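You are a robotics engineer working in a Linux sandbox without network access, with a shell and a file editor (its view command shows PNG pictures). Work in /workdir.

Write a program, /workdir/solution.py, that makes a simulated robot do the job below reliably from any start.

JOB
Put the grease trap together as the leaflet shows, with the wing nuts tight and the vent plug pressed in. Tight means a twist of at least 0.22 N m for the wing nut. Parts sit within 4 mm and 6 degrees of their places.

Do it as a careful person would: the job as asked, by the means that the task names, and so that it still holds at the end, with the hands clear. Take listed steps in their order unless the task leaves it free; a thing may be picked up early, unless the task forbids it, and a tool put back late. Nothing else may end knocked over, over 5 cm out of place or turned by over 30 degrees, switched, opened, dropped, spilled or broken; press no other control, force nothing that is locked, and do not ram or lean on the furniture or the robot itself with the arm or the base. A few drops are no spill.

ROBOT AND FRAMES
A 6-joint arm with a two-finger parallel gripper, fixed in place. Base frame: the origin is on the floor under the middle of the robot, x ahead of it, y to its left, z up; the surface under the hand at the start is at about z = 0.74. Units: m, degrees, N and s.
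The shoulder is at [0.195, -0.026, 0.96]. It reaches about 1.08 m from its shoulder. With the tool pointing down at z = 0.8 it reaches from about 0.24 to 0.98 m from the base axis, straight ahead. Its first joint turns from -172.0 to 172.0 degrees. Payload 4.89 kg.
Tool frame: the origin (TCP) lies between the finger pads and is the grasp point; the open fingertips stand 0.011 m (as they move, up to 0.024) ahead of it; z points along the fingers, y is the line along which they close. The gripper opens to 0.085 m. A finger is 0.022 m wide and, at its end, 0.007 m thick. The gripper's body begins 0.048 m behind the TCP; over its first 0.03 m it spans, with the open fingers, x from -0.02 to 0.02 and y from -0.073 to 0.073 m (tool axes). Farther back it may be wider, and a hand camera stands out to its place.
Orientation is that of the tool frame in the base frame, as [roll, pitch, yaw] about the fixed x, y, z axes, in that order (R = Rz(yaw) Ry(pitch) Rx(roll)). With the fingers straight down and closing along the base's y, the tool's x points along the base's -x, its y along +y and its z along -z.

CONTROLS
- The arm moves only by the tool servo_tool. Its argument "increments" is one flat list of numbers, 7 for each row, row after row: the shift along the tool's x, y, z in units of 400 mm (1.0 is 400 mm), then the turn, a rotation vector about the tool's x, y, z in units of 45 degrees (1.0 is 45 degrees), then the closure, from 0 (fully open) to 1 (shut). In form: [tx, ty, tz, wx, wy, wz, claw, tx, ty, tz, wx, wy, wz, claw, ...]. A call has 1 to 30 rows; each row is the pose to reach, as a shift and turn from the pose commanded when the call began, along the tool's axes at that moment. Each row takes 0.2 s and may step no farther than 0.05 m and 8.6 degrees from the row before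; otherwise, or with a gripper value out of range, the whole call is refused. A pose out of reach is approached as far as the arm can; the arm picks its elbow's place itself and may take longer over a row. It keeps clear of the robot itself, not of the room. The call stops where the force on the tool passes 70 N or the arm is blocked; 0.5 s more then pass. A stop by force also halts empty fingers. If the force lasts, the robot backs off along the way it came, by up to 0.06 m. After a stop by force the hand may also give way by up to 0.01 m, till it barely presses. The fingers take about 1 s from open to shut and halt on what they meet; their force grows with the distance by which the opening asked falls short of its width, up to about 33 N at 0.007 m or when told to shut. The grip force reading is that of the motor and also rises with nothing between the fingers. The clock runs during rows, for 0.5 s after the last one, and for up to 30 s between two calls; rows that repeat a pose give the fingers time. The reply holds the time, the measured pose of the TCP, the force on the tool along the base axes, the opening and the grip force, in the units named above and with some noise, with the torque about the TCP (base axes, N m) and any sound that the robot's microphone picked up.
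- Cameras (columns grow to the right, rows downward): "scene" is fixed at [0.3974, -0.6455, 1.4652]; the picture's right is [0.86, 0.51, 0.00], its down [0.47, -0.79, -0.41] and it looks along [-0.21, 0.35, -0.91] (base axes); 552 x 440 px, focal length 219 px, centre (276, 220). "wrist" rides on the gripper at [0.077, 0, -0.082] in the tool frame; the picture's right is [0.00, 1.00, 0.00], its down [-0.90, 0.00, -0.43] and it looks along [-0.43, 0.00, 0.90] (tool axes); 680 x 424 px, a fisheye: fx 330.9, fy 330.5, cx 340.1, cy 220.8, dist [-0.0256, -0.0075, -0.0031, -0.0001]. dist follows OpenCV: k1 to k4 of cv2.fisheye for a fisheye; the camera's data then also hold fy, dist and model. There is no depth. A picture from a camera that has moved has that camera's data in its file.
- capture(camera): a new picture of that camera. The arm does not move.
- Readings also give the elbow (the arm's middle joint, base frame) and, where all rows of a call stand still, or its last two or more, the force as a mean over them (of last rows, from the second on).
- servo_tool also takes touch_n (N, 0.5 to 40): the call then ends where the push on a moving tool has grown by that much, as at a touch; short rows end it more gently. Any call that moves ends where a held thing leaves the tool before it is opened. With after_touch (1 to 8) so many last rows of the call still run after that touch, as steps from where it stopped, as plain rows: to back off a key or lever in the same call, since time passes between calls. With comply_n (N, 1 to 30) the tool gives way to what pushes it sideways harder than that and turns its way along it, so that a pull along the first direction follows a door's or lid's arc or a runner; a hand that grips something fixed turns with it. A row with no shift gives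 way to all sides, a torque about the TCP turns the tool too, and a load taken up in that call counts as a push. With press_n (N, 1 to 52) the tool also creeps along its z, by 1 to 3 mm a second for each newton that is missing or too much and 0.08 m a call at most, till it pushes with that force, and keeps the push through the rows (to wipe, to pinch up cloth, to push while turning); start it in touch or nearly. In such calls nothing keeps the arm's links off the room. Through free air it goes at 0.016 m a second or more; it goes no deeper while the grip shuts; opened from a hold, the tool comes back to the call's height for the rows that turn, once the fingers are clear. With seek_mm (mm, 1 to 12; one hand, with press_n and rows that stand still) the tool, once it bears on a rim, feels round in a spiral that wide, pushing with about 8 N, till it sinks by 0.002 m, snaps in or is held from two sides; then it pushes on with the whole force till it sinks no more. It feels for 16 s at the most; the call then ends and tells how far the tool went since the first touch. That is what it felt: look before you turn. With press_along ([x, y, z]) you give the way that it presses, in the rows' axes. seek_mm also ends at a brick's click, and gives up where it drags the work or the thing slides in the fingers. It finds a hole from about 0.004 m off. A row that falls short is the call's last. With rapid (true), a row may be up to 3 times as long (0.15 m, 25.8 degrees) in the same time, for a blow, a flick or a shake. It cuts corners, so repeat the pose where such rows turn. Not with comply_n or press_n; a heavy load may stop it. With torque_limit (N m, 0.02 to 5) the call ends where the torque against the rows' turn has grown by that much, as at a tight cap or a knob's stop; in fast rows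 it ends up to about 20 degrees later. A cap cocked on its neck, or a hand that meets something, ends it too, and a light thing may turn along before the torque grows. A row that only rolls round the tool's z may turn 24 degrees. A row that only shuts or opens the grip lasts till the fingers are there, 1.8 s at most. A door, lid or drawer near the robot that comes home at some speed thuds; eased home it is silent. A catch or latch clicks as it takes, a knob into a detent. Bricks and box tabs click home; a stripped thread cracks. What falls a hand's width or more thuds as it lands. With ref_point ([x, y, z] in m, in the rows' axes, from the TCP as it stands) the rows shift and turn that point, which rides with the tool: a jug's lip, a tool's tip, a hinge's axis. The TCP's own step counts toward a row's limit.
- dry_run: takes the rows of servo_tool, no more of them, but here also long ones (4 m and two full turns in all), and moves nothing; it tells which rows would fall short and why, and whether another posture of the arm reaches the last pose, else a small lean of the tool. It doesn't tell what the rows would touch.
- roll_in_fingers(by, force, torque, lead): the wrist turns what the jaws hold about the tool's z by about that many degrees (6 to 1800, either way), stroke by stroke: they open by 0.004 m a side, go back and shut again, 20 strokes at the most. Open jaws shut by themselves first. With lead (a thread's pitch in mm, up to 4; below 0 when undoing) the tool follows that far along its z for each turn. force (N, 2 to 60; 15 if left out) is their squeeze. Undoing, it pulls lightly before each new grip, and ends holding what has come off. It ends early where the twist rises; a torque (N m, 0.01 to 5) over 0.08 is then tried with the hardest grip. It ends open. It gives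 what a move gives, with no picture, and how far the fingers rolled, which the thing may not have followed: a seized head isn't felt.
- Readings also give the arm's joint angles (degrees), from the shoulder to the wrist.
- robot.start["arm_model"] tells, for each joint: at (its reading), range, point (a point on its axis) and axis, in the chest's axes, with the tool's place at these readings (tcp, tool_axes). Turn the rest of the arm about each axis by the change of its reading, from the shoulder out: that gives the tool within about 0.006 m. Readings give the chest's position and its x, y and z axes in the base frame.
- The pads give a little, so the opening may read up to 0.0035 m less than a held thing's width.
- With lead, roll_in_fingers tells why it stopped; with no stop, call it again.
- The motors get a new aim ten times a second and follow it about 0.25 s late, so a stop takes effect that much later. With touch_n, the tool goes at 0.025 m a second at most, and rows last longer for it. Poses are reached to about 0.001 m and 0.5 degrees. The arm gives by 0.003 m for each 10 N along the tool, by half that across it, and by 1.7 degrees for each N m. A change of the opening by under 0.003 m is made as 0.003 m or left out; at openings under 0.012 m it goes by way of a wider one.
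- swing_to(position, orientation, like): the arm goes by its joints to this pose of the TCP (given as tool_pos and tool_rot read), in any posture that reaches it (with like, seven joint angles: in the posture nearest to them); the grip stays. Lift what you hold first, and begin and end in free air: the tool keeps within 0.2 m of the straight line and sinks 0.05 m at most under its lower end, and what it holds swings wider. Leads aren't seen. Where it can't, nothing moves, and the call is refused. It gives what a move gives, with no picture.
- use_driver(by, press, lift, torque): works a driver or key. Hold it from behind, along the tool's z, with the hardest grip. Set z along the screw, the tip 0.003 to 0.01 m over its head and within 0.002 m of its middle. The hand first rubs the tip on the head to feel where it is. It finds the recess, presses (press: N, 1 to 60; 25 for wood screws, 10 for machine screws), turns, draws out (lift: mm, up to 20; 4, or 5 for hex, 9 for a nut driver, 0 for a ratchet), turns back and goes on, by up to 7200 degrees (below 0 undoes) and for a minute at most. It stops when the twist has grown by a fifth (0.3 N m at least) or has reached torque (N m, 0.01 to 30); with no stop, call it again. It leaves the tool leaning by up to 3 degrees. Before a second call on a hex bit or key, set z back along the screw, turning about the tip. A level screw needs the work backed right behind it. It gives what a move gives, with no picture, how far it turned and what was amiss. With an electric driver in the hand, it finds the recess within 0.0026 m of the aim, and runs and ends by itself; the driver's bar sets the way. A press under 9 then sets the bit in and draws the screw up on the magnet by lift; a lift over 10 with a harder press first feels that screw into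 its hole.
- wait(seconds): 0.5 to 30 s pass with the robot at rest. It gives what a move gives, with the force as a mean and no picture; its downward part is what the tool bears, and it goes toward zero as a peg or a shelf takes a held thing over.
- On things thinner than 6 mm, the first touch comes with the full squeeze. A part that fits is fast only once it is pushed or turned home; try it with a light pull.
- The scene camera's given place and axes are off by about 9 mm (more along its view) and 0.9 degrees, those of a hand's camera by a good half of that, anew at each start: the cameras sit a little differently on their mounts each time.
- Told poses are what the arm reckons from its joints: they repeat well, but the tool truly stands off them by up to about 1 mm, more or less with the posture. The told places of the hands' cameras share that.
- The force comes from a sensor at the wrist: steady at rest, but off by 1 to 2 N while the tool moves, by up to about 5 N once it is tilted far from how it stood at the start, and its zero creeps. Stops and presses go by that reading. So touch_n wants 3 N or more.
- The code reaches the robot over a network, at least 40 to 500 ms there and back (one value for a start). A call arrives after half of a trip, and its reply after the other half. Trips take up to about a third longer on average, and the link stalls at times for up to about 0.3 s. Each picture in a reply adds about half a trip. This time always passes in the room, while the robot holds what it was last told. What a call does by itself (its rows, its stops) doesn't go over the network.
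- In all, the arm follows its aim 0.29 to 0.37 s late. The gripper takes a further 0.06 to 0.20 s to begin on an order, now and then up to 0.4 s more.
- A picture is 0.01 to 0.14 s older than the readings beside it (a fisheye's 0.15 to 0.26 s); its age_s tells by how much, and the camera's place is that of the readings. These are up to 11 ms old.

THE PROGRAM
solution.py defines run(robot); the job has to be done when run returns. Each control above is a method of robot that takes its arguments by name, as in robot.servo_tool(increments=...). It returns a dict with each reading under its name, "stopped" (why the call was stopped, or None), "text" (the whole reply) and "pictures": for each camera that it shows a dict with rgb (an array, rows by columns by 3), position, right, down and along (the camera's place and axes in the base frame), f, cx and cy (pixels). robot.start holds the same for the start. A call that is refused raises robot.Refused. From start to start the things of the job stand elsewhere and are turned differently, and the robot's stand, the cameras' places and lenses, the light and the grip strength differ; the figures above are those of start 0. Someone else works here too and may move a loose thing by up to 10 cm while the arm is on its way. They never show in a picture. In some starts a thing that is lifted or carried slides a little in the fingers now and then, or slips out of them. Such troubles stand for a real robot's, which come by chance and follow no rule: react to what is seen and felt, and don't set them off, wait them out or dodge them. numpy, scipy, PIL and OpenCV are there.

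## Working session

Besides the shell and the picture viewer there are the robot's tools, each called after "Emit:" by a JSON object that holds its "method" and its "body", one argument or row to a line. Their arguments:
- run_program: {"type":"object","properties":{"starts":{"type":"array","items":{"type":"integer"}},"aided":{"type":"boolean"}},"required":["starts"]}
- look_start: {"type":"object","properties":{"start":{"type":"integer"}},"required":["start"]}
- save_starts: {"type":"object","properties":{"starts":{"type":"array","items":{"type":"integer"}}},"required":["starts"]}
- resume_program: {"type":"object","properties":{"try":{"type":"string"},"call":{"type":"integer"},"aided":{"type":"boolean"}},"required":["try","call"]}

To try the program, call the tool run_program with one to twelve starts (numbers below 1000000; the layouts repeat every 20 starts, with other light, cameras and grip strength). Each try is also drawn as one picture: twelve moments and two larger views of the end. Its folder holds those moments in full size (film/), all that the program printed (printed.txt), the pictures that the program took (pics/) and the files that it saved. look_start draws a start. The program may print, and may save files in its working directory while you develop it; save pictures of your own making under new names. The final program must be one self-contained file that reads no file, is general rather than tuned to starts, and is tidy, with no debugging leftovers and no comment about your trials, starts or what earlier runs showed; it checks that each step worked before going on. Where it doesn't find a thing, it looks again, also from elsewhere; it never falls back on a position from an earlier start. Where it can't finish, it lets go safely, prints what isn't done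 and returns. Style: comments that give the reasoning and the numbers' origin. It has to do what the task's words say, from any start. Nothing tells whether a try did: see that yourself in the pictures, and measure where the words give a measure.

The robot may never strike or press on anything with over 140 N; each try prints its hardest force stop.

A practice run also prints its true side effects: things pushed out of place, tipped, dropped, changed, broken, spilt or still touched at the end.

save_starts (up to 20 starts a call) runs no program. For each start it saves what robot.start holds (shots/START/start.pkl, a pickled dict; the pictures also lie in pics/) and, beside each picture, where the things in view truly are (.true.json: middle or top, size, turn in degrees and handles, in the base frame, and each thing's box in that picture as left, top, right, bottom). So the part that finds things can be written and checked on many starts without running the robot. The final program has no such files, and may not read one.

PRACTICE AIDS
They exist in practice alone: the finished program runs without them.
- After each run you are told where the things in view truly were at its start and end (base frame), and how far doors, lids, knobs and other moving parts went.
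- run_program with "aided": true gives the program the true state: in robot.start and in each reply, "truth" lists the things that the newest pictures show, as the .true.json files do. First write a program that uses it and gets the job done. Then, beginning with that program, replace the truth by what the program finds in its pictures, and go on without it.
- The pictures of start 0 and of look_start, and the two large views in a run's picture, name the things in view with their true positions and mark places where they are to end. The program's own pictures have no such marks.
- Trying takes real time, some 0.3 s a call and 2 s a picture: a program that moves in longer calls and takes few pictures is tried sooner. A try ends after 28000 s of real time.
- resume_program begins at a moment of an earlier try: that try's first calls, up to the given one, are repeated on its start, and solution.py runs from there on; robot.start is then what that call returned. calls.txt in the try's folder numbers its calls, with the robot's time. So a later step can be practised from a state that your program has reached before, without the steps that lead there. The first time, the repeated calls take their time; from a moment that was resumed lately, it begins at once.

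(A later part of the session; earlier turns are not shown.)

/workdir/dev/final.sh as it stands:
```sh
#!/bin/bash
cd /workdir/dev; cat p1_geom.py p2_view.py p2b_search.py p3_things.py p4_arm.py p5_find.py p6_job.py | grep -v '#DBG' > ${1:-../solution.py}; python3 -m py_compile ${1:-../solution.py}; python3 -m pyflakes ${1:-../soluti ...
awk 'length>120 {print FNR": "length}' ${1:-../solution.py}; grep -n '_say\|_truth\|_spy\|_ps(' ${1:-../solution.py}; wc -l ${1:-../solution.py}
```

Emit:
{"method": "run_program", "body": {
  "starts": [253,254,255,256,257,258],
  "aided": true
}}

```text
start 253: the program ran to its end; ended at 287 s after 124 calls; force stops 0; side effects: none; picture: runs/034_start253/film.png
truly, at the start (base frame, m): grease trap tank middle [0.623, -0.426, 0.806], turned -48.0 degrees; blue baffle middle [0.497, -0.659, 0.791], turned -25.0 degrees; yellow baffle middle [0.388, -0.607, 0.791], turned -25.0 degrees; green baffle middle [0.442, -0.633, 0.791], turned -25.0 degrees; strainer basket middle [0.322, -0.548, 0.789], turned -115.0 degrees; skimming cup middle [0.277, -0.643, 0.776], turned -115.0 degrees; inlet pipe middle [0.431, -0.761, 0.771], turned -115.0 degrees; outlet pipe middle [0.355, -0.724, 0.786], turned -115.0 degrees; trap lid middle [0.897, -0.116, 0.771], turned -23.0 degrees; wing nut middle [0.765, -0.22, 0.754], turned -130.0 degrees; wing nut middle [0.811, -0.259, 0.754], turned -130.0 degrees; wing nut middle [0.856, -0.298, 0.754], turned -130.0 degrees; vent plug middle [0.902, -0.336, 0.758], turned -130.0 degrees
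truly, at the end (base frame, m): grease trap tank middle [0.623, -0.426, 0.806], turned -48.0 degrees; blue baffle middle [0.574, -0.371, 0.797], turned -48.0 degrees; yellow baffle middle [0.622, -0.424, 0.797], turned -48.0 degrees; green baffle middle [0.674, -0.482, 0.797], turned -48.0 degrees; strainer basket middle [0.597, -0.398, 0.795], turned -48.0 degrees; skimming cup middle [0.277, -0.643, 0.776], turned -116.0 degrees; inlet pipe middle [0.431, -0.761, 0.771], turned -116.0 degrees; outlet pipe middle [0.355, -0.724, 0.786], turned -116.0 degrees; trap lid middle [0.897, -0.116, 0.771], turned -23.0 degrees; wing nut middle [0.6, -0.217, 0.751], turned 61.0 degrees; wing nut middle [0.765, -0.22, 0.754], turned -130.0 degrees; wing nut middle [0.811, -0.259, 0.754], turned -130.0 degrees; wing nut middle [0.856, -0.298, 0.754], turned -130.0 degrees; vent plug middle [0.902, -0.336, 0.758], turned -130.0 degrees; grease trap leaflet middle [0.875, -0.607, 0.873], turned -136.0 degrees; grease trap parts tray middle [0.862, -0.198, 0.748], turned -130.0 degrees
DONE yellow baffle
DONE green baffle
DONE blue baffle
Trouble: the arm was stopped: the held thing left the tool.
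Trouble: the arm was stopped: the held thing left the tool.
DONE strainer basket

start 254: the program ran to its end; ended at 313 s after 133 calls; force stops 0; side effects: none; picture: runs/034_start254/film.png
truly, at the start (base frame, m): grease trap tank middle [0.557, -0.512, 0.806], turned -68.0 degrees; blue baffle middle [0.447, -0.776, 0.791], turned -41.0 degrees; yellow baffle middle [0.356, -0.698, 0.791], turned -41.0 degrees; green baffle middle [0.401, -0.737, 0.791], turned -41.0 degrees; strainer basket middle [0.308, -0.624, 0.789], turned -131.0 degrees; skimming cup middle [0.239, -0.703, 0.776], turned -131.0 degrees; inlet pipe middle [0.357, -0.857, 0.771], turned -131.0 degrees; outlet pipe middle [0.293, -0.802, 0.786], turned -131.0 degrees; trap lid middle [0.915, -0.23, 0.771], turned -134.0 degrees; wing nut middle [0.484, -0.219, 0.751], turned 45.0 degrees; wing nut middle [0.704, -0.308, 0.754], turned -135.0 degrees; wing nut middle [0.746, -0.35, 0.754], turned -135.0 degrees; wing nut middle [0.788, -0.392, 0.754], turned -135.0 degrees; vent plug middle [0.831, -0.435, 0.758], turned -135.0 degrees
truly, at the end (base frame, m): grease trap tank middle [0.557, -0.512, 0.806], turned -68.0 degrees; blue baffle middle [0.528, -0.444, 0.797], turned 112.0 degrees; yellow baffle middle [0.556, -0.51, 0.797], turned 112.0 degrees; green baffle middle [0.584, -0.582, 0.797], turned 112.0 degrees; strainer basket middle [0.286, -0.649, 0.797], turned -135.0 degrees; skimming cup middle [0.239, -0.703, 0.776], turned -131.0 degrees; inlet pipe middle [0.357, -0.857, 0.771], turned -131.0 degrees; outlet pipe middle [0.293, -0.802, 0.786], turned -131.0 degrees; trap lid middle [0.915, -0.23, 0.771], turned -134.0 degrees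; wing nut middle [0.484, -0.219, 0.751], turned 45.0 degrees; wing nut middle [0.704, -0.308, 0.754], turned -135.0 degrees; wing nut middle [0.746, -0.35, 0.754], turned -135.0 degrees; wing nut middle [0.788, -0.392, 0.754], turned -135.0 degrees; vent plug middle [0.831, -0.435, 0.758], turned -135.0 degrees; grease trap leaflet middle [0.833, -0.659, 0.873], turned -135.0 degrees
DONE yellow baffle
Trouble: the green baffle has slid in the fingers.
DONE green baffle
DONE blue baffle
Trouble: the arm was stopped: the held thing left the tool.
Trouble: search budget.
FAILED strainer basket search budget

start 255: the program ran to its end; ended at 282 s after 119 calls; force stops 0; side effects: none; picture: runs/034_start255/film.png
truly, at the start (base frame, m): grease trap tank middle [0.543, 0.062, 0.806], turned 5.0 degrees; blue baffle middle [0.689, -0.251, 0.791], turned 2.0 degrees; yellow baffle middle [0.569, -0.255, 0.791], turned 2.0 degrees; green baffle middle [0.629, -0.253, 0.791], turned 2.0 degrees; strainer basket middle [0.484, -0.232, 0.789], turned -88.0 degrees; skimming cup middle [0.487, -0.337, 0.776], turned -88.0 degrees; inlet pipe middle [0.678, -0.371, 0.771], turned -88.0 degrees; outlet pipe middle [0.593, -0.374, 0.786], turned -88.0 degrees; trap lid middle [0.674, 0.472, 0.771], turned -170.0 degrees; wing nut middle [0.503, 0.179, 0.751], turned -14.0 degrees; wing nut middle [0.554, 0.29, 0.754], turned -85.0 degrees; wing nut middle [0.614, 0.295, 0.754], turned -85.0 degrees; wing nut middle [0.674, 0.3, 0.754], turned -85.0 degrees; vent plug middle [0.734, 0.305, 0.758], turned -85.0 degrees; grease trap parts tray middle [0.607, 0.375, 0.748], turned -85.0 degrees
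truly, at the end (base frame, m): grease trap tank middle [0.543, 0.062, 0.806], turned 5.0 degrees; blue baffle middle [0.467, 0.056, 0.797], turned 5.0 degrees; yellow baffle middle [0.539, 0.063, 0.797], turned 5.0 degrees; green baffle middle [0.618, 0.069, 0.797], turned 5.0 degrees; strainer basket middle [0.393, -0.234, 0.779], turned -87.0 degrees; skimming cup middle [0.487, -0.337, 0.776], turned -88.0 degrees; inlet pipe middle [0.678, -0.371, 0.771], turned -88.0 degrees; outlet pipe middle [0.593, -0.374, 0.786], turned -88.0 degrees; trap lid middle [0.674, 0.472, 0.771], turned -170.0 degrees; wing nut middle [0.503, 0.179, 0.751], turned -14.0 degrees; wing nut middle [0.554, 0.29, 0.754], turned -85.0 degrees; wing nut middle [0.614, 0.295, 0.754], turned -85.0 degrees; wing nut middle [0.674, 0.3, 0.754], turned -85.0 degrees; vent plug middle [0.734, 0.305, 0.758], turned -85.0 degrees; grease trap leaflet middle [0.894, -0.049, 0.873], turned -97.0 degrees
DONE yellow baffle
DONE green baffle
DONE blue baffle
Trouble: the arm was stopped: the held thing left the tool.
Trouble: search budget.
FAILED strainer basket search budget

start 256: the program ran to its end; ended at 300 s after 128 calls; force stops 0; side effects: none; picture: runs/034_start256/film.png
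truly, at the start (base frame, m): grease trap tank middle [0.473, -0.542, 0.806], turned -138.0 degrees; blue baffle middle [0.391, -0.849, 0.791], turned -46.0 degrees; yellow baffle middle [0.308, -0.763, 0.791], turned -46.0 degrees; green baffle middle [0.349, -0.806, 0.791], turned -46.0 degrees; strainer basket middle [0.267, -0.684, 0.789], turned -136.0 degrees; skimming cup middle [0.191, -0.757, 0.776], turned -136.0 degrees; inlet pipe middle [0.294, -0.922, 0.771], turned -136.0 degrees; outlet pipe middle [0.235, -0.861, 0.786], turned -136.0 degrees; trap lid middle [0.859, -0.346, 0.771], turned -68.0 degrees; wing nut middle [0.436, -0.311, 0.751], turned 78.0 degrees; wing nut middle [0.633, -0.378, 0.754], turned -135.0 degrees; wing nut middle [0.675, -0.421, 0.754], turned -135.0 degrees; wing nut middle [0.718, -0.463, 0.754], turned -135.0 degrees; vent plug middle [0.76, -0.506, 0.758], turned -135.0 degrees
truly, at the end (base frame, m): grease trap tank middle [0.473, -0.542, 0.806], turned -138.0 degrees; blue baffle middle [0.528, -0.492, 0.797], turned 42.0 degrees; yellow baffle middle [0.474, -0.539, 0.797], turned 42.0 degrees; green baffle middle [0.417, -0.592, 0.797], turned 42.0 degrees; strainer basket middle [0.5, -0.516, 0.795], turned 132.0 degrees; skimming cup middle [0.191, -0.757, 0.776], turned -136.0 degrees; inlet pipe middle [0.294, -0.922, 0.771], turned -136.0 degrees; outlet pipe middle [0.235, -0.861, 0.786], turned -136.0 degrees; trap lid middle [0.859, -0.346, 0.771], turned -68.0 degrees; wing nut middle [0.436, -0.311, 0.751], turned 78.0 degrees; wing nut middle [0.633, -0.378, 0.754], turned -135.0 degrees; wing nut middle [0.675, -0.421, 0.754], turned -135.0 degrees; wing nut middle [0.718, -0.463, 0.754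], turned -135.0 degrees; vent plug middle [0.76, -0.506, 0.758], turned -135.0 degrees; grease trap leaflet middle [0.751, -0.739, 0.873], turned -137.0 degrees; grease trap parts tray middle [0.732, -0.364, 0.748], turned -135.0 degrees
DONE yellow baffle
DONE green baffle
DONE blue baffle
Trouble: the arm was stopped: the held thing left the tool.
Trouble: the arm was stopped: the held thing left the tool.
DONE strainer basket

start 257: the program ran to its end; ended at 320 s after 124 calls; force stops 0; side effects: none; picture: runs/034_start257/film.png
truly, at the start (base frame, m): grease trap tank middle [0.464, 0.538, 0.806], turned 65.0 degrees; blue baffle middle [0.79, 0.428, 0.791], turned 40.0 degrees; yellow baffle middle [0.697, 0.352, 0.791], turned 40.0 degrees; green baffle middle [0.743, 0.39, 0.791], turned 40.0 degrees; strainer basket middle [0.616, 0.316, 0.789], turned -50.0 degrees; skimming cup middle [0.683, 0.236, 0.776], turned -50.0 degrees; inlet pipe middle [0.855, 0.326, 0.771], turned -50.0 degrees; outlet pipe middle [0.789, 0.272, 0.786], turned -50.0 degrees; trap lid middle [0.202, 0.853, 0.771], turned 68.0 degrees; wing nut middle [0.191, 0.601, 0.751], turned 65.0 degrees; wing nut middle [0.308, 0.704, 0.754], turned -45.0 degrees; wing nut middle [0.35, 0.746, 0.754], turned -45.0 degrees; wing nut middle [0.392, 0.788, 0.754], turned -45.0 degrees; vent plug middle [0.435, 0.831, 0.758], turned -45.0 degrees
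truly, at the end (base frame, m): grease trap tank middle [0.464, 0.538, 0.806], turned 65.0 degrees; blue baffle middle [0.433, 0.47, 0.797], turned 65.0 degrees; yellow baffle middle [0.462, 0.535, 0.797], turned 65.0 degrees; green baffle middle [0.496, 0.605, 0.797], turned 65.0 degrees; strainer basket middle [0.448, 0.501, 0.795], turned -25.0 degrees; skimming cup middle [0.683, 0.236, 0.776], turned -50.0 degrees; inlet pipe middle [0.855, 0.326, 0.771], turned -50.0 degrees; outlet pipe middle [0.789, 0.272, 0.786], turned -50.0 degrees; trap lid middle [0.202, 0.853, 0.771], turned 68.0 degrees; wing nut middle [0.191, 0.601, 0.751], turned 65.0 degrees; wing nut middle [0.308, 0.704, 0.754], turned -45.0 degrees; wing nut middle [0.35, 0.746, 0.754], turned -45.0 degrees; wing nut middle [0.392, 0.788, 0.754], turned -45.0 degrees; vent plug middle [0.435, 0.831, 0.758], turned -45.0 degrees; grease trap parts tray middle [0.73, 0.32, 0.752], turned -50.0 degrees; grease trap parts tray middle [0.293, 0.803, 0.748], turned -45.0 degrees
DONE yellow baffle
DONE green baffle
DONE blue baffle
Trouble: the arm was stopped: the held thing left the tool.
Trouble: the arm was stopped: the held thing left the tool.
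DONE strainer basket

start 258: the program ran to its end; ended at 372 s after 139 calls; force stops 0; side effects: none; picture: runs/034_start258/film.png
truly, at the start (base frame, m): grease trap tank middle [0.642, -0.249, 0.806], turned -177.0 degrees; blue baffle middle [0.752, -0.477, 0.791], turned -3.0 degrees; yellow baffle middle [0.632, -0.471, 0.791], turned -3.0 degrees; green baffle middle [0.692, -0.474, 0.791], turned -3.0 degrees; strainer basket middle [0.549, -0.443, 0.789], turned -93.0 degrees; skimming cup middle [0.544, -0.547, 0.776], turned -93.0 degrees; inlet pipe middle [0.732, -0.596, 0.771], turned -93.0 degrees; outlet pipe middle [0.647, -0.592, 0.786], turned -93.0 degrees; trap lid middle [0.71, 0.182, 0.771], turned -26.0 degrees; wing nut middle [0.463, -0.048, 0.751], turned 164.0 degrees; wing nut middle [0.615, -0.02, 0.754], turned -90.0 degrees; wing nut middle [0.675, -0.02, 0.754], turned -90.0 degrees; wing nut middle [0.735, -0.02, 0.754], turned -90.0 degrees; vent plug middle [0.795, -0.019, 0.758], turned -90.0 degrees; grease trap parts tray middle [0.675, 0.06, 0.748], turned -90.0 degrees
truly, at the end (base frame, m): grease trap tank middle [0.642, -0.249, 0.806], turned -177.0 degrees; blue baffle middle [0.717, -0.246, 0.797], turned 3.0 degrees; yellow baffle middle [0.645, -0.25, 0.797], turned 3.0 degrees; green baffle middle [0.567, -0.255, 0.797], turned 3.0 degrees; strainer basket middle [0.579, -0.481, 0.78], turned 16.0 degrees; skimming cup middle [0.54, -0.552, 0.779], turned -92.0 degrees; inlet pipe middle [0.732, -0.596, 0.771], turned -93.0 degrees; outlet pipe middle [0.647, -0.592, 0.786], turned -93.0 degrees; trap lid middle [0.71, 0.182, 0.771], turned -26.0 degrees; wing nut middle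 [0.463, -0.048, 0.751], turned 164.0 degrees; wing nut middle [0.675, -0.02, 0.754], turned -90.0 degrees; wing nut middle [0.735, -0.02, 0.754], turned -90.0 degrees; vent plug middle [0.795, -0.019, 0.758], turned -90.0 degrees; grease trap leaflet middle [0.954, -0.314, 0.873], turned -93.0 degrees; grease trap parts tray middle [0.635, -0.517, 0.752], turned -93.0 degrees
DONE yellow baffle
DONE green baffle
DONE blue baffle
Trouble: the arm was stopped: the held thing left the tool.
Trouble: the arm was stopped: the held thing left the tool.
Trouble: search budget.
FAILED strainer basket search budget
```

```bash
cd /workdir/dev; ./final.sh; diff /workdir/solution.py old/final_033.py && echo same; wc -l /workdir/solution.py; ls /workdir/runs | tail -8
```

```text
1800 ../solution.py
same
1800 /workdir/solution.py
033_start434
033_start435
034_start253
034_start254
034_start255
034_start256
034_start257
034_start258
```

```bash
cd /workdir/dev; for s in 254 255 258; do echo == $s; cat ../runs/034_start$s/printed.txt | tail -25 | cut -c1-220; ls ../runs/034_start$s; done; cat x11.py
```

```text
== 254
DONE yellow baffle
Trouble: the green baffle has slid in the fingers.
DONE green baffle
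DONE blue baffle
Trouble: the arm was stopped: the held thing left the tool.
Trouble: search budget.
FAILED strainer basket search budget
calls.log
calls.txt
film
film.png
log.pkl
pics
printed.txt
solution.py
== 255
DONE yellow baffle
DONE green baffle
DONE blue baffle
Trouble: the arm was stopped: the held thing left the tool.
Trouble: search budget.
FAILED strainer basket search budget
calls.log
calls.txt
film
film.png
log.pkl
pics
printed.txt
solution.py
== 258
DONE yellow baffle
DONE green baffle
DONE blue baffle
Trouble: the arm was stopped: the held thing left the tool.
Trouble: the arm was stopped: the held thing left the tool.
Trouble: search budget.
FAILED strainer basket search budget
calls.log
calls.txt
film
film.png
log.pkl
pics
printed.txt
solution.py

# practice only: lets go of the basket twice on its way (beside the tank), and lets the program recover
def run(robot):
    rng = np.random.default_rng(int(abs(robot.start['pictures']['wrist']['rgb'].sum()) % 100000))
    job = Job(robot); arm, bench = job.arm, job.bench
    send, carry = arm.send, job.carry
    bench.survey()
    look_over = bench.look_over; budget = [10]
    def bounded(*a):
        budget[0] -= 1
        if budget[0] < 0: raise Missing('search budget')
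        return look_over(*a)
    bench.look_over = bounded
    drops = [2]
    for part, seat in STEPS[:4]:
        def spy(poses, claws=None, **options):
            arm.send = send
            free = [k for k in range(2, len(poses) - 4) if not bench.over_tank((poses[k + 2] * job.held).p, 0.045)] or [2]
            k = int(rng.choice(free)); o = 1 - min(FULL_OPENING, part.width + 6 * MM) / FULL_OPENING
            ps = poses[:k + 4]
            send(ps + ps[-1:] * 2, [1] * k + [o] * 6); send(ps[-1:] * 2, [1, 1])
            _say('DROP', part.name, k, len(poses), _ps(bench.tank.inverse() * poses[k] * job.held))
            drops[0] -= 1
            if drops[0]: job.carry = armed
            return 'the held thing left the tool'
        def armed(*a):
            job.carry = carry; arm.send = spy; carry(*a)
        if part is BASKET: job.carry = armed
        try:
            job.install(part, seat); _say('DONE', part.name); print('DONE', part.name)
        except Trouble as e:
            _say('FAILED', part.name, e); print('FAILED', part.name, e); break
    job.finish()
```

```bash
cd /workdir; sed -n 1,620p solution.py
```

```text
"""Puts the grease trap together in the leaflet's order: baffles, basket, cup, pipes, lid, wing nuts, vent plug.

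Things are found by fitting models of their edges to the hand camera's pictures, after that camera's mount
has been corrected on the tank. Each part is measured again just before it is gripped, and once more in the
hand, together with the tank, just before it goes in. It is lowered by touch, and its height in its seat is
felt with the fingertips. A wing nut is turned till the wrist reads enough twist. After a slip or a miss,
the part is looked for anew and the step is taken up again.

Units are metres, degrees and newtons, unless a comment or the factor MM says otherwise.
"""

import copy
from contextlib import suppress
from itertools import combinations, cycle, product

import cv2
import numpy as np
from scipy.fft import fft2, ifft2, next_fast_len
from scipy.ndimage import map_coordinates
from scipy.optimize import least_squares
from scipy.spatial.transform import Rotation

MM = 0.001
UP = np.array([0.0, 0.0, 1.0])


# ----------------------------------------------------------------------------------------------
# Poses and shapes
# ----------------------------------------------------------------------------------------------

def turn(x=0.0, y=0.0, z=0.0):
    """Rotation matrix from degrees about the fixed x, y and z axes, in that order."""
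    return Rotation.from_euler("xyz", [x, y, z], degrees=True).as_matrix()


def spin(vector):
    """Rotation matrix from a rotation vector in radians."""
    return cv2.Rodrigues(np.asarray(vector, float))[0]


def spin_of(matrix):
    return Rotation.from_matrix(matrix).as_rotvec()


def wrap(angle, period=360.0):
    return (angle + period / 2) % period - period / 2


def unit(vector):
    return vector / (np.linalg.norm(vector, axis=-1, keepdims=True) + 1e-12)


class Pose:
    """A place and an orientation. a * b chains two poses; pose(points) maps points out of it."""

    def __init__(self, p=(0, 0, 0), R=None):
        self.p = np.array(p, float)
        self.R = np.eye(3) if R is None else np.array(R, float)

    def __call__(self, points):
        return np.asarray(points, float) @ self.R.T + self.p

    def __mul__(self, other):
        return Pose(self(other.p), self.R @ other.R)

    def inverse(self):
        return Pose(-self.p @ self.R, self.R.T)

    def shifted(self, by):
        return Pose(self.p + by, self.R)

    def raised(self, by):
        return self.shifted(UP * by)

    def turned(self, degrees):
        """Turned about its own z."""
        return Pose(self.p, self.R @ turn(z=degrees))

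    def at_height(self, z):
        return Pose([self.p[0], self.p[1], z], self.R)

    @property
    def yaw(self):
        return np.degrees(np.arctan2(self.R[1, 0], self.R[0, 0]))

    @property
    def tilt(self):
        return np.degrees(np.arccos(np.clip(self.R[2, 2], -1, 1)))


def upright(p, yaw=0.0):
    return Pose(p, turn(z=yaw))


def box(x, y, z):
    """Corners of a box, from (low, high) in mm along each axis."""
    return np.array([(a, b, c) for a in x for b in y for c in z], float) * MM


def drum(radius, z, sides=24):
    """Corners of an upright cylinder, from its radius and (low, high) in mm."""
    a = np.arange(sides) * 2 * np.pi / sides
    return np.array([(radius * np.cos(t), radius * np.sin(t), h) for h in z for t in a]) * MM


class Edges:
    """Points along edges, with their directions. Outlines run counter-clockwise seen from above;
    sign is +1 where the outside is the brighter side, -1 where it is darker, 0 where it may be either."""

    def __init__(self, points, along, sign):
        self.points, self.along = np.reshape(points, (-1, 3)), np.reshape(along, (-1, 3))
        self.sign = np.broadcast_to(sign, len(self.points)).astype(float)

    def __add__(self, other):
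        return Edges(np.vstack([self.points, other.points]), np.vstack([self.along, other.along]),
                     np.r_[self.sign, other.sign])

    def where(self, keep):
        return Edges(self.points[keep], self.along[keep], self.sign[keep])


NO_EDGES = Edges([], [], 0)


def line(a, b, sign, step):
    count = max(1, int(round(np.linalg.norm(b - a) / step)))
    share = (np.arange(count) + 0.5) / count
    return Edges(a + share[:, None] * (b - a), np.tile(unit(b - a), (count, 1)), sign)


def rectangle(half_x, half_y, z, sign, step=4):
    corners = np.array([(half_x, -half_y, z), (half_x, half_y, z), (-half_x, half_y, z), (-half_x, -half_y, z)]) * MM
    return sum((line(corners[i - 1], corners[i], sign, step * MM) for i in range(4)), NO_EDGES)


def circle(x, y, z, radius, sign, count=32):
    a = np.arange(count) * 2 * np.pi / count
    points = np.c_[x + radius * np.cos(a), y + radius * np.sin(a), np.full(count, z)] * MM
    return Edges(points, np.c_[-np.sin(a), np.cos(a), 0 * a], sign)


def blocked(eye, points, boxes, margin):
    """Whether the sight line from eye to each point passes through one of the axis-parallel boxes."""
    ray = points - eye
    ray = np.where(np.abs(ray) < 1e-9, 1e-9, ray)
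    hit = np.zeros(len(points), bool)
    for corners in boxes:
        a, b = (corners.min(0) - margin - eye) / ray, (corners.max(0) + margin - eye) / ray
        enter, leave = np.minimum(a, b).max(1), np.maximum(a, b).min(1)
        hit |= (enter < leave) & (enter < 1) & (leave > 0)
    return hit


# ----------------------------------------------------------------------------------------------
# The hand and the arm's reach
# ----------------------------------------------------------------------------------------------

FULL_OPENING = 0.085
HAND_CAMERA = np.array([0.077, 0.0, -0.082])       # place and axis in the tool frame, from the data sheet
CAMERA_AXIS = np.array([-0.43, 0.0, 0.903])
FINGERS_DOWN = np.diag([-1.0, 1.0, -1.0])


def hand_rotation(yaw, pitch=0.0):
    """Fingers down, with the hand camera looking toward yaw; at a pitch of -25 it looks straight down."""
    return turn(y=-pitch, z=yaw) @ FINGERS_DOWN


def hand_yaw(R):
    return np.degrees(np.arctan2(-R[0, 1], R[1, 1]))


def finger_reach(opening):
    """How far the fingertips stand ahead of the TCP. They swing on 57 mm links, which gives
    the data sheet's 11 mm when open and 24 mm when shut."""
    return np.sqrt(0.0572 ** 2 - (opening / 2 - 0.0049) ** 2) - 0.0328


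def pinch(point, width, yaw, pitch):
    """The tool's pose for a grip of that width on the point, which comes to lie 7 mm up the pads."""
    R = hand_rotation(yaw, pitch)
    return Pose(point - R[:, 2] * (finger_reach(width) - 7 * MM), R)


def finger_boxes(opening):
    """Pads, finger backs and knuckles as boxes in the tool frame."""
    y, tip = opening / 2 / MM, finger_reach(opening) / MM
    one = [box((-11, 11), (y, y + 7.5), (tip - 38, tip)),
           box((-8, 8), (y + 7, y + 13), (tip - 38, tip - 16)),
           box((-19, 19), (y - 1, y + 18), (tip - 62, tip - 37)),
           box((-14, 14), (y + 10, y + 33), (tip - 62, tip - 30)),
           box((-20, 20), (min(y - 1, 12), max(y + 33, 65)), (-100, -36 - 0.1 * y))]
    return one + [corners * [1, -1, 1] for corners in one]


def hand_points(opening):
    """Points along the hand's outer edges, 6 mm apart: fingers, round body, the block on its back, camera."""
    points = [drum(39, np.arange(-150, -60, 10))]
    block, camera = box((-60, -30), (-22, 22), (-120, -70)), box((30, 104), (-25, 25), (-125, -66))
    for corners in finger_boxes(opening) + [block, camera]:
        points.append(corners)
        points += [line(a, b, 0, 6 * MM).points for a, b in combinations(corners, 2) if (a != b).sum() == 1]
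    return np.vstack(points)


def gap(points, pose, corners):
    """The least distance from the points to the block under a thing's top (negative inside it)."""
    local = pose.inverse()(points)
    out = np.maximum(local - corners.max(0), (corners.min(0) - local) * [1, 1, 0] - UP)
    return (np.linalg.norm(np.maximum(out, 0), axis=1) + np.minimum(out.max(1), 0)).min()


# The arm, from its model: the first joint's axis at shoulder height, the wrist's offsets and,
# a little short of the 0.817 m of the straight arm, the farthest that the wrist is asked to go.
SHOULDER = np.array([0.06, 0.0, 0.96])
WRIST_BACK, WRIST_SIDE, WRIST_OUT = 0.242, 0.134, 0.100
WRIST_GIRTH = 0.065      # how far the housings stand out around the wrist's joints
STRETCH = 0.803
WRIST_RANGE = 168        # the last joint stops at 175 degrees
# The scene camera's mast stands 0.22 m from the first joint's axis, on the right. Beyond
# this heading the forearm meets it, unless the arm is stretched enough to keep the elbow outside it.
MAST_HEADING, MAST_STRETCH = -106, 0.72


def wrist_joints(hand):
    """For a pose of the tool: the places of the wrist's three bends, from the hand inward, and the arm's heading."""
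    first = hand([0, 0, -WRIST_BACK])
    x, y, _ = first - SHOULDER
    heading = np.arctan2(y, x) - np.arcsin(min(1.0, WRIST_SIDE / np.hypot(x, y)))
    left = np.array([-np.sin(heading), np.cos(heading), 0])
    second = first - WRIST_OUT * unit(np.cross(hand.R[:, 2], left))
    return np.array([first, second, second - WRIST_SIDE * left]), np.degrees(heading)


def posture(hand):
    """For a pose of the tool: how far the arm is stretched, its heading, and the last joint's angle."""
    (first, second, third), heading = wrist_joints(hand)
    x, y, _ = (first - second) @ hand.R
    return np.linalg.norm(third - SHOULDER), heading, np.degrees(np.arctan2(y, -x))


def wrist_angle(hand):
    return posture(hand)[2]


def within_reach(hand):
    """The pose, drawn in toward the robot as far as need be."""
    for _ in range(3):
        stretch, heading, _ = posture(hand)
        hand = hand.shifted(turn(z=heading) @ [min(0.0, STRETCH - stretch), 0, 0])
    return hand


def viewpoint(target, distance, yaw, pitch):
    """A pose from which the hand camera looks at the target, with the yaw eased off the wrist's stop."""
    for _ in range(2):
        R = hand_rotation(yaw, pitch)
        hand = Pose(target - R @ (HAND_CAMERA + distance * CAMERA_AXIS), R)
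        angle = wrist_angle(hand)
        yaw += angle - np.clip(angle, 5 - WRIST_RANGE, WRIST_RANGE - 5)
    return hand


# ----------------------------------------------------------------------------------------------
# Pictures
# ----------------------------------------------------------------------------------------------

# Middle hue and half width of each paint, in degrees, after white balance.
HUES = {"red": (0, 11), "orange": (21, 11), "yellow": (44, 12), "brass": (43, 16), "green": (138, 35),
        "blue": (219, 20)}


class View:
    """One picture with its camera. mount is the hand camera's correction (shift and rotation vector
    in its own axes); all of that camera's views share the one array."""

    def __init__(self, picture, mount=None, tool=None, opening=FULL_OPENING):
        self.picture, self.tool = picture, tool
        self.screens = {"fingers": (tool, finger_boxes(opening))} if tool else {}
        self.mount = np.zeros(6) if mount is None else mount
        u, _, vt = np.linalg.svd(np.stack([picture["right"], picture["down"], picture["along"]], 1))
        self.told = Pose(picture["position"], u @ vt)
        self.fisheye = picture.get("model") == "fisheye"
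        self.focal = np.array([picture["f"], picture.get("fy", picture["f"])])
        self.centre = np.array([picture["cx"], picture["cy"]]) - 0.5
        self.size = np.array(picture["rgb"].shape[1::-1])
        self.channels = {}

    @property
    def camera(self):
        return self.told * Pose(self.mount[:3], spin(self.mount[3:]))

    def bend(self, angle):
        k, a2 = self.picture["dist"], angle * angle
        return angle * (1 + a2 * (k[0] + a2 * (k[1] + a2 * (k[2] + a2 * k[3]))))

    def project(self, points):
        q = self.camera.inverse()(points)
        if self.fisheye:
            r = np.hypot(q[..., 0], q[..., 1]) + 1e-12
            scale = self.bend(np.minimum(np.arctan2(r, q[..., 2]), 1.5)) / r
        else:
            scale = 1 / np.maximum(q[..., 2], 1e-3)
        return q[..., :2] * scale[..., None] * self.focal + self.centre

    def shows(self, points, margin=1.5 * MM):
        """Whether points lie in the picture (the fisheye's is a disc) and aren't behind a screen."""
        pixels = self.project(points)
        inside = ((pixels > 3) & (pixels < self.size - 4)).all(1)
        if self.fisheye:
            inside &= np.linalg.norm(pixels - self.centre, axis=1) < 0.47 * self.size[0]
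        for pose, boxes in self.screens.values():
            back = pose.inverse()
            inside &= ~blocked(back(self.camera.p), back(points), boxes, margin)
        return inside

    def behind(self, **screens):
        """This view, less what lies behind these screens. Each is a pose and some boxes in its frame."""
        view = copy.copy(self)
        view.screens = {**self.screens, **screens}
        return view

    def balanced(self):
        """The picture without its colour cast. Most of the room is grey, so the median tint is the cast."""
        if "rgb" not in self.channels:
            rgb = cv2.GaussianBlur(self.picture["rgb"].astype(np.float32), (0, 0), 0.7)
            mid = rgb[(rgb.min(2) > 35) & (rgb.max(2) < 235)]
            tint = np.median(mid / mid.mean(1, keepdims=True), 0) if len(mid) > 100 else np.ones(3)
            self.channels["rgb"] = (rgb / tint).astype(np.float32)
        return self.channels["rgb"]

    def channel(self, name):
        """The brightness for "grey"; for a paint's name, how strongly each pixel is coloured with it.
        That strength mixes linearly in the blur, so its steepest step lies on the true contour."""
        if name not in self.channels:
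            if name == "grey":
                image = cv2.GaussianBlur(self.picture["rgb"].astype(np.float32).mean(2), (0, 0), 0.6)
            else:
                hue, saturation, value = cv2.split(cv2.cvtColor(self.balanced(), cv2.COLOR_RGB2HSV))
                middle, width = HUES[name]
                near = np.clip((1.5 * width - np.abs(wrap(hue - middle))) / (0.5 * width), 0, 1)
                image = near * saturation * value
            self.channels[name] = image.astype(np.float32)
        return self.channels[name]

    def sample(self, image, points):
        return map_coordinates(image, self.project(points).T[::-1], order=1)


def silhouette(eye, pose, solids, step):
    """The outer contour of a union of convex solids as it is seen from eye, in the thing's own frame."""
    eye = pose.inverse()(eye)
    ahead = unit(np.vstack(solids).mean(0) - eye)
    right = unit(np.cross(ahead, np.eye(3)[np.argmin(np.abs(ahead))]))
    frame = np.stack([right, np.cross(right, ahead)], 1)

    def flat(points):
        return ((points - eye) @ frame / np.maximum((points - eye) @ ahead, 1e-3)[:, None] * 1000).astype(np.float32)

    orders = [cv2.convexHull(flat(s), returnPoints=False)[:, 0] for s in solids]
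    hulls = [flat(s)[order] for s, order in zip(solids, orders)]
    contour = NO_EDGES
    for i, (solid, order) in enumerate(zip(solids, orders)):
        edges = sum((line(solid[a], solid[b], -1, step) for a, b in zip(np.roll(order, 1), order)), NO_EDGES)
        for j, hull in enumerate(hulls):
            if j != i:
                edges = edges.where([cv2.pointPolygonTest(hull, (float(u), float(v)), True) < -2
                                     for u, v in flat(edges.points)])
        contour += edges
    return contour


class Trace:
    """A model's edges in one view, each matched with the steepest step within reach pixels across it."""

    def __init__(self, view, pose, edges, channel, reach):
        self.view = view
        edges = edges.where(view.shows(pose(edges.points)))
        self.edges = edges
        points = pose(edges.points)
        at = view.project(points)
        along = unit(view.project(points + 1e-4 * edges.along @ pose.R.T) - at)
        self.across = np.c_[-along[:, 1], along[:, 0]]
        offsets = np.arange(-reach - 1, reach + 1.01, 0.5)
        grid = (at[:, None, None] + offsets[None, :, None, None] * self.across[:, None, None]
                + np.array([-1, 0, 1])[None, None, :, None] * along[:, None, None])
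        profile = map_coordinates(view.channel(channel), [grid[..., 1], grid[..., 0]], order=1, mode="nearest").mean(2)
        slope, offsets = profile[:, 2:] - profile[:, :-2], offsets[1:-1]
        slope = np.where(edges.sign[:, None] == 0, np.abs(slope), slope * edges.sign[:, None])
        peak = np.zeros_like(slope)
        peak[:, 1:-1] = (slope[:, 1:-1] >= slope[:, :-2]) & (slope[:, 1:-1] > slope[:, 2:])
        # The root and the fall-off let a fair step near the model win over a glaring one farther off.
        merit = peak * np.sqrt(np.maximum(slope, 0)) * (1 - 0.5 * (offsets / (reach + 1)) ** 2)
        k, i = np.clip(merit.argmax(1), 1, len(offsets) - 2), np.arange(len(at))
        before, top, after = slope[i, k - 1], slope[i, k], slope[i, k + 1]
        shift = np.clip(0.25 * (before - after) / np.minimum(before - 2 * top + after, -1e-6), -0.5, 0.5)
        self.found = at + (offsets[k] + shift)[:, None] * self.across
        self.weight = np.clip((top - 2.0) / 4.0, 0, 1) * peak[i, k]      # steps under 2 grey levels are grain

    def misses(self, pose):
        return ((self.view.project(pose(self.edges.points)) - self.found) * self.across).sum(1)


class Fit:
    """A fitted pose. support is the share of the visible edge points that lie on an edge of the picture."""

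    def __init__(self, pose, agree):
        self.pose, self.count, self.support = pose, len(agree), agree.sum() / max(len(agree), 1)


def fit_edges(views, thing, pose, leeway, reaches, calibrate=False):
    """Moves a thing's model till its edges lie on those in the pictures (robust Gauss-Newton).
    leeway: how far it may be off along and about its own x, y, z (mm, degrees). reaches: the search
    width in pixels of each round. With calibrate, the hand camera's mount is fitted as well."""
    mount = views[0].mount
    start = mount.copy()
    # The seventh unknown is the blur's bias: it moves every edge toward its dark side by part of a pixel.
    scale = np.r_[np.array(leeway[:3]) * MM, np.radians(leeway[3:]), 0.3]
    if calibrate:
        scale = np.r_[scale, [8 * MM] * 3, [np.radians(0.9)] * 3]      # the data sheet's mount errors
    free = np.flatnonzero(scale)
    x = np.zeros(len(scale))

    def placed(x):
        if calibrate:
            mount[:] = x[7:] * scale[7:] + start
        return pose * Pose(x[:3] * scale[:3], spin(x[3:6] * scale[3:6]))

    def misses(x):
        now = placed(x)
        return np.concatenate([t.misses(now) + t.edges.sign * x[6] * -scale[6] for t in traces])

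    for reach in reaches:
        now = placed(x)
        traces = [Trace(view, now, edges, channel, reach) for view in views
                  for edges, channel in thing.outlines(view, now)]
        weight = np.concatenate([t.weight for t in traces])
        for _ in range(4):
            miss = misses(x)
            slopes = np.stack([(misses(x + 1e-3 * np.eye(len(x))[k]) - miss) / 1e-3 for k in free], 1)
            # Neighbouring points share their errors, so each counts as if it were good to 1 pixel only.
            w = weight / (1 + (miss / max(0.5, reach / 4)) ** 2)
            x[free] -= np.linalg.solve(slopes.T * w @ slopes + np.eye(len(free)), slopes.T * w @ miss + x[free])
    return Fit(placed(x), (np.abs(misses(x)) < 1.0) & (weight > 0.2))


def edge_field(views, grid, z, channel, power):
    """The direction in which a channel rises, as complex numbers on a level grid, averaged over the
    views. Only what truly lies at that level falls on the same cell in all of them. With power 2
    the angle is doubled, which makes a step up and a step down count alike."""
    points = np.dstack([grid, np.full(grid.shape[:2], z)])
    total, count = 0, 0
    for view in views:
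        pixels = view.project(points).astype(np.float32)
        image = cv2.GaussianBlur(cv2.remap(view.channel(channel), pixels, None, cv2.INTER_LINEAR), (0, 0), 0.8)
        slope = (cv2.Sobel(image, -1, 1, 0) + 1j * cv2.Sobel(image, -1, 0, 1)) / 8
        seen = view.shows(points[::3, ::3].reshape(-1, 3), 5 * MM).reshape(points[::3, ::3].shape[:2])
        seen = cv2.resize(seen.astype(np.float32), slope.shape, interpolation=cv2.INTER_LINEAR) > 0.99
        total, count = total + seen * (slope / (np.abs(slope) + 2.5)) ** power, count + seen
    return (total / np.maximum(count, min(2, len(views)))).astype(np.complex64)


def candidates(views, thing, middle, span, most):
    """The upright poses, within span of middle and at its level, whose cues match the views best."""
    size = np.abs(thing.corners[:, :2]).max()
    cell = np.clip(size / 12, 1.5 * MM, 3 * MM)
    n = next_fast_len(int(2 * (span + size) / cell))
    steps = (np.arange(n) - n // 2) * cell
    grid = np.dstack(np.meshgrid(steps, steps)) + middle[:2]
    groups = []
    for edges, channel in thing.cues:
        for z, power in {(p[2], 1 if s else 2) for p, s in zip(edges.points, edges.sign)}:
            part = edges.where((edges.points[:, 2] == z) & ((edges.sign == 0) == (power == 2)))
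            outward = (part.along[:, 1] - 1j * part.along[:, 0]) * np.where(part.sign, part.sign, 1)
            field = fft2(edge_field(views, grid, middle[2] + z, channel, power))
            groups.append((field, (part.points[:, 0] + 1j * part.points[:, 1]) / cell, outward, power))
    best, best_yaw = np.full((n, n), -np.inf), np.zeros((n, n))
    for yaw in np.arange(0, max(thing.period, 1), np.degrees(1.5 * cell / size)):
        turned, spectrum = np.exp(1j * np.radians(yaw)), 0
        for field, places, outward, power in groups:
            kernel = np.zeros((n, n), np.complex64)
            at = np.round(places * turned)
            np.add.at(kernel, (at.imag.astype(int), at.real.astype(int)), (outward * turned) ** power)
            spectrum = spectrum + field * np.conj(fft2(kernel))
        score = ifft2(spectrum).real / sum(len(group[1]) for group in groups)
        best_yaw[score > best] = yaw
        best = np.maximum(best, score)
    best[np.linalg.norm(grid - middle[:2], axis=2) > span] = 0
    found = []
    while len(found) < most and best.max() > 0.15:
        peak = np.unravel_index(best.argmax(), best.shape)
        found.append(upright([*grid[peak], middle[2]], best_yaw[peak]))
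        best[np.linalg.norm(grid - grid[peak], axis=2) < max(0.5 * size, 15 * MM)] = 0
    return found


# ----------------------------------------------------------------------------------------------
# The kit. Sizes are in mm, measured on the parts; each frame has z up and its origin on the top face.
# ----------------------------------------------------------------------------------------------

TABLE = 0.740
TRAY = TABLE + 4 * MM
TRAY_RIM = TABLE + 16 * MM
TIPPED = 20      # a part that leans by more than this doesn't stand on its foot


class Thing:
    """solids: its convex pieces. marks: edges of its top side that show in brightness. paint: its
    colour, if its contour shows by that. period: the turn after which it looks the same (0: round).
    cues: the level outlines to search for, each with its channel."""

    def __init__(self, name, solids, marks=NO_EDGES, paint=None, period=360, cues=None):
        self.name, self.solids, self.marks, self.paint, self.period = name, solids, marks, paint, period
        self.cues = cues or [(marks, "grey")]
        self.corners = np.vstack(solids)
        self.height = -self.corners[:, 2].min()
        self.top = self.corners[:, 2].max()
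        self.size = np.abs(self.corners[:, :2]).max()

    def outlines(self, view, pose):
        found = [(self.marks, "grey")] if len(self.marks.points) else []
        if self.paint:
            found.append((silhouette(view.camera.p, pose, self.solids, min(3 * MM, self.size / 10)), self.paint))
        return found


class Part(Thing):
    """A thing that is put in. The fingers close along its y."""

    def handled(self, width, opening, grip_z, rim, slack=16, push=8, stand=None, leeway=(6, 6, 3, 0, 0, 6),
                doubt=0.6, falls=()):
        """width: what the fingers close on; opening: theirs around it; grip_z: the level of the grip.
        rim: the level, in the tank's frame, at which its foot meets the narrowest place. slack: how far
        from its seat it may seem to be when it is let go. push: the newtons that seat it. stand: its
        origin's height over a tray. leeway: how far off a guess of its pose may be (mm along, degrees
        about its axes). doubt: a fit with less support than this is not the part. falls: the tilts at
        which its shape lets it come to rest once it has tipped over."""
        self.width, self.opening, self.grip_z = width * MM, opening * MM, grip_z * MM
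        self.rim, self.slack = rim * MM, slack * MM
        self.level = TRAY + (self.height if stand is None else stand * MM)
        self.leeway = (*leeway[:5], leeway[5] if self.period else 0)
        self.push, self.doubt = push, doubt
        self.long = max(self.height, self.size) > 40 * MM
        self.inside, self.fallen = Pose(), [Fallen(self, tilt) for tilt in falls]
        return self

    def grasp(self, pitch=0):
        """The tool's pose in the part's frame."""
        return pinch(UP * self.grip_z, self.width, 0, pitch)

    def tipping(self):
        """The tilt at which it falls over, for a centre of mass at 0.6 of its height."""
        foot = self.corners[self.corners[:, 2] == -self.height]
        return np.degrees(np.arctan2(foot[:, 1].max(), 0.6 * (self.height + self.top)))


class Fallen(Thing):
    """A part that has tipped over about its x, on a tray or on the table. inside is its pose in this upright frame."""

    def __init__(self, part, tilt):
        self.inside = Pose(R=turn(x=tilt)) * Pose(UP * (part.height - part.top) / 2)
        solids = [self.inside(solid) for solid in part.solids]
        self.step = min(3 * MM, part.size / 10)
        plan = silhouette(0.4 * UP, Pose(), solids, self.step)
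        plan = Edges(plan.points * [1, 1, 0], unit(plan.along * [1, 1, 0]), -1 if part.paint else 0)
        super().__init__(part.name, solids, paint=part.paint, cues=[(plan, part.paint or "grey")])
        self.level, self.doubt = (TRAY + TABLE) / 2 + self.height, 0.6
        self.leeway = 6, 6, 5, 15, 15 * bool(part.period), 15      # it may be propped on a rim or a peg
        if tilt < 40 and not part.paint:      # then its mouth shows better than its flanks
            self.marks = Edges(self.inside(part.marks.points), part.marks.along @ self.inside.R.T, part.marks.sign)
            mouth = self.marks.points * [1, 1, 0] + UP * self.inside.p[2]
            self.cues = [(Edges(mouth, unit(self.marks.along * [1, 1, 0]), self.marks.sign), "grey")]

    def outlines(self, view, pose):
        contour = silhouette(view.camera.p, pose, self.solids, self.step) + self.marks
        return [(contour, self.paint) if self.paint else (Edges(contour.points, contour.along, 0), "grey")]


class Held:
    """A part as the hand camera sees it between the fingers. It can only slide in the pads' plane,
    so of its contour only what runs across that plane is telling."""

    def __init__(self, part):
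        self.part = part

    def outlines(self, view, pose):
        part = self.part
        if part is LID:      # its ends lie outside the picture
            return part.outlines(view, pose)
        contour = silhouette(view.camera.p, pose, part.solids, min(MM, part.width / 8))
        ends = contour.where(np.abs(contour.along[:, 1]) > 0.6)
        return [(ends, part.paint) if part.paint else (Edges(ends.points, ends.along, 0), "grey"), (part.marks, "grey")]


def baffle(colour, gaps, depth=95):
    """gaps: the levels between which the middle of its face is cut out or has holes.
    depth: how far its plate reaches down; the rest of its height is a leg at each end."""
    top_edge = line(np.array([-53.5, 0, 0]) * MM, np.array([53.5, 0, 0]) * MM, 0, 3 * MM)
    plate = box((-53.5, 53.5), (-1.5, 1.5), (-depth, 0))
    legs = [box((40 * side, 53.5 * side), (-1.5, 1.5), (-95, -depth)) for side in (1, -1) if depth < 95]
    part = Part(colour + " baffle", [plate, *legs], NO_EDGES, colour, 180, [(top_edge, colour)])
    part.gaps = np.array([(x, 0, z) for x in range(-36, 37, 3) for z in range(*gaps, 2)]) * MM
    return part.handled(3, 20, -14, rim=0, leeway=(6, 6, 1, 2, 0, 6))


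def on_edge(quarters):
    """A baffle that stands with so many quarter turns in its own plane: its pose over the middle
    of its foot, and the corner of its top that lies toward x."""
    half_length, half_height = (47.5, 53.5) if quarters % 2 else (53.5, 47.5)
    pose = Pose(UP * half_height * MM, turn(y=90 * quarters)) * Pose(UP * 47.5 * MM)
    return pose, np.array([half_length, 0, 2 * half_height]) * MM


def tube(name, head, bore, head_height, shank, height, paint=None):
    rings = circle(0, 0, 0, head, -1) + circle(0, 0, 0, bore, 1)
    cues = [(rings, "grey")] + ([(circle(0, 0, 0, head, -1), paint)] if paint else [])
    return Part(name, [drum(head, (-head_height, 0)), drum(shank, (-height, -head_height))], rings, paint, 0, cues)


def wing(side):
```

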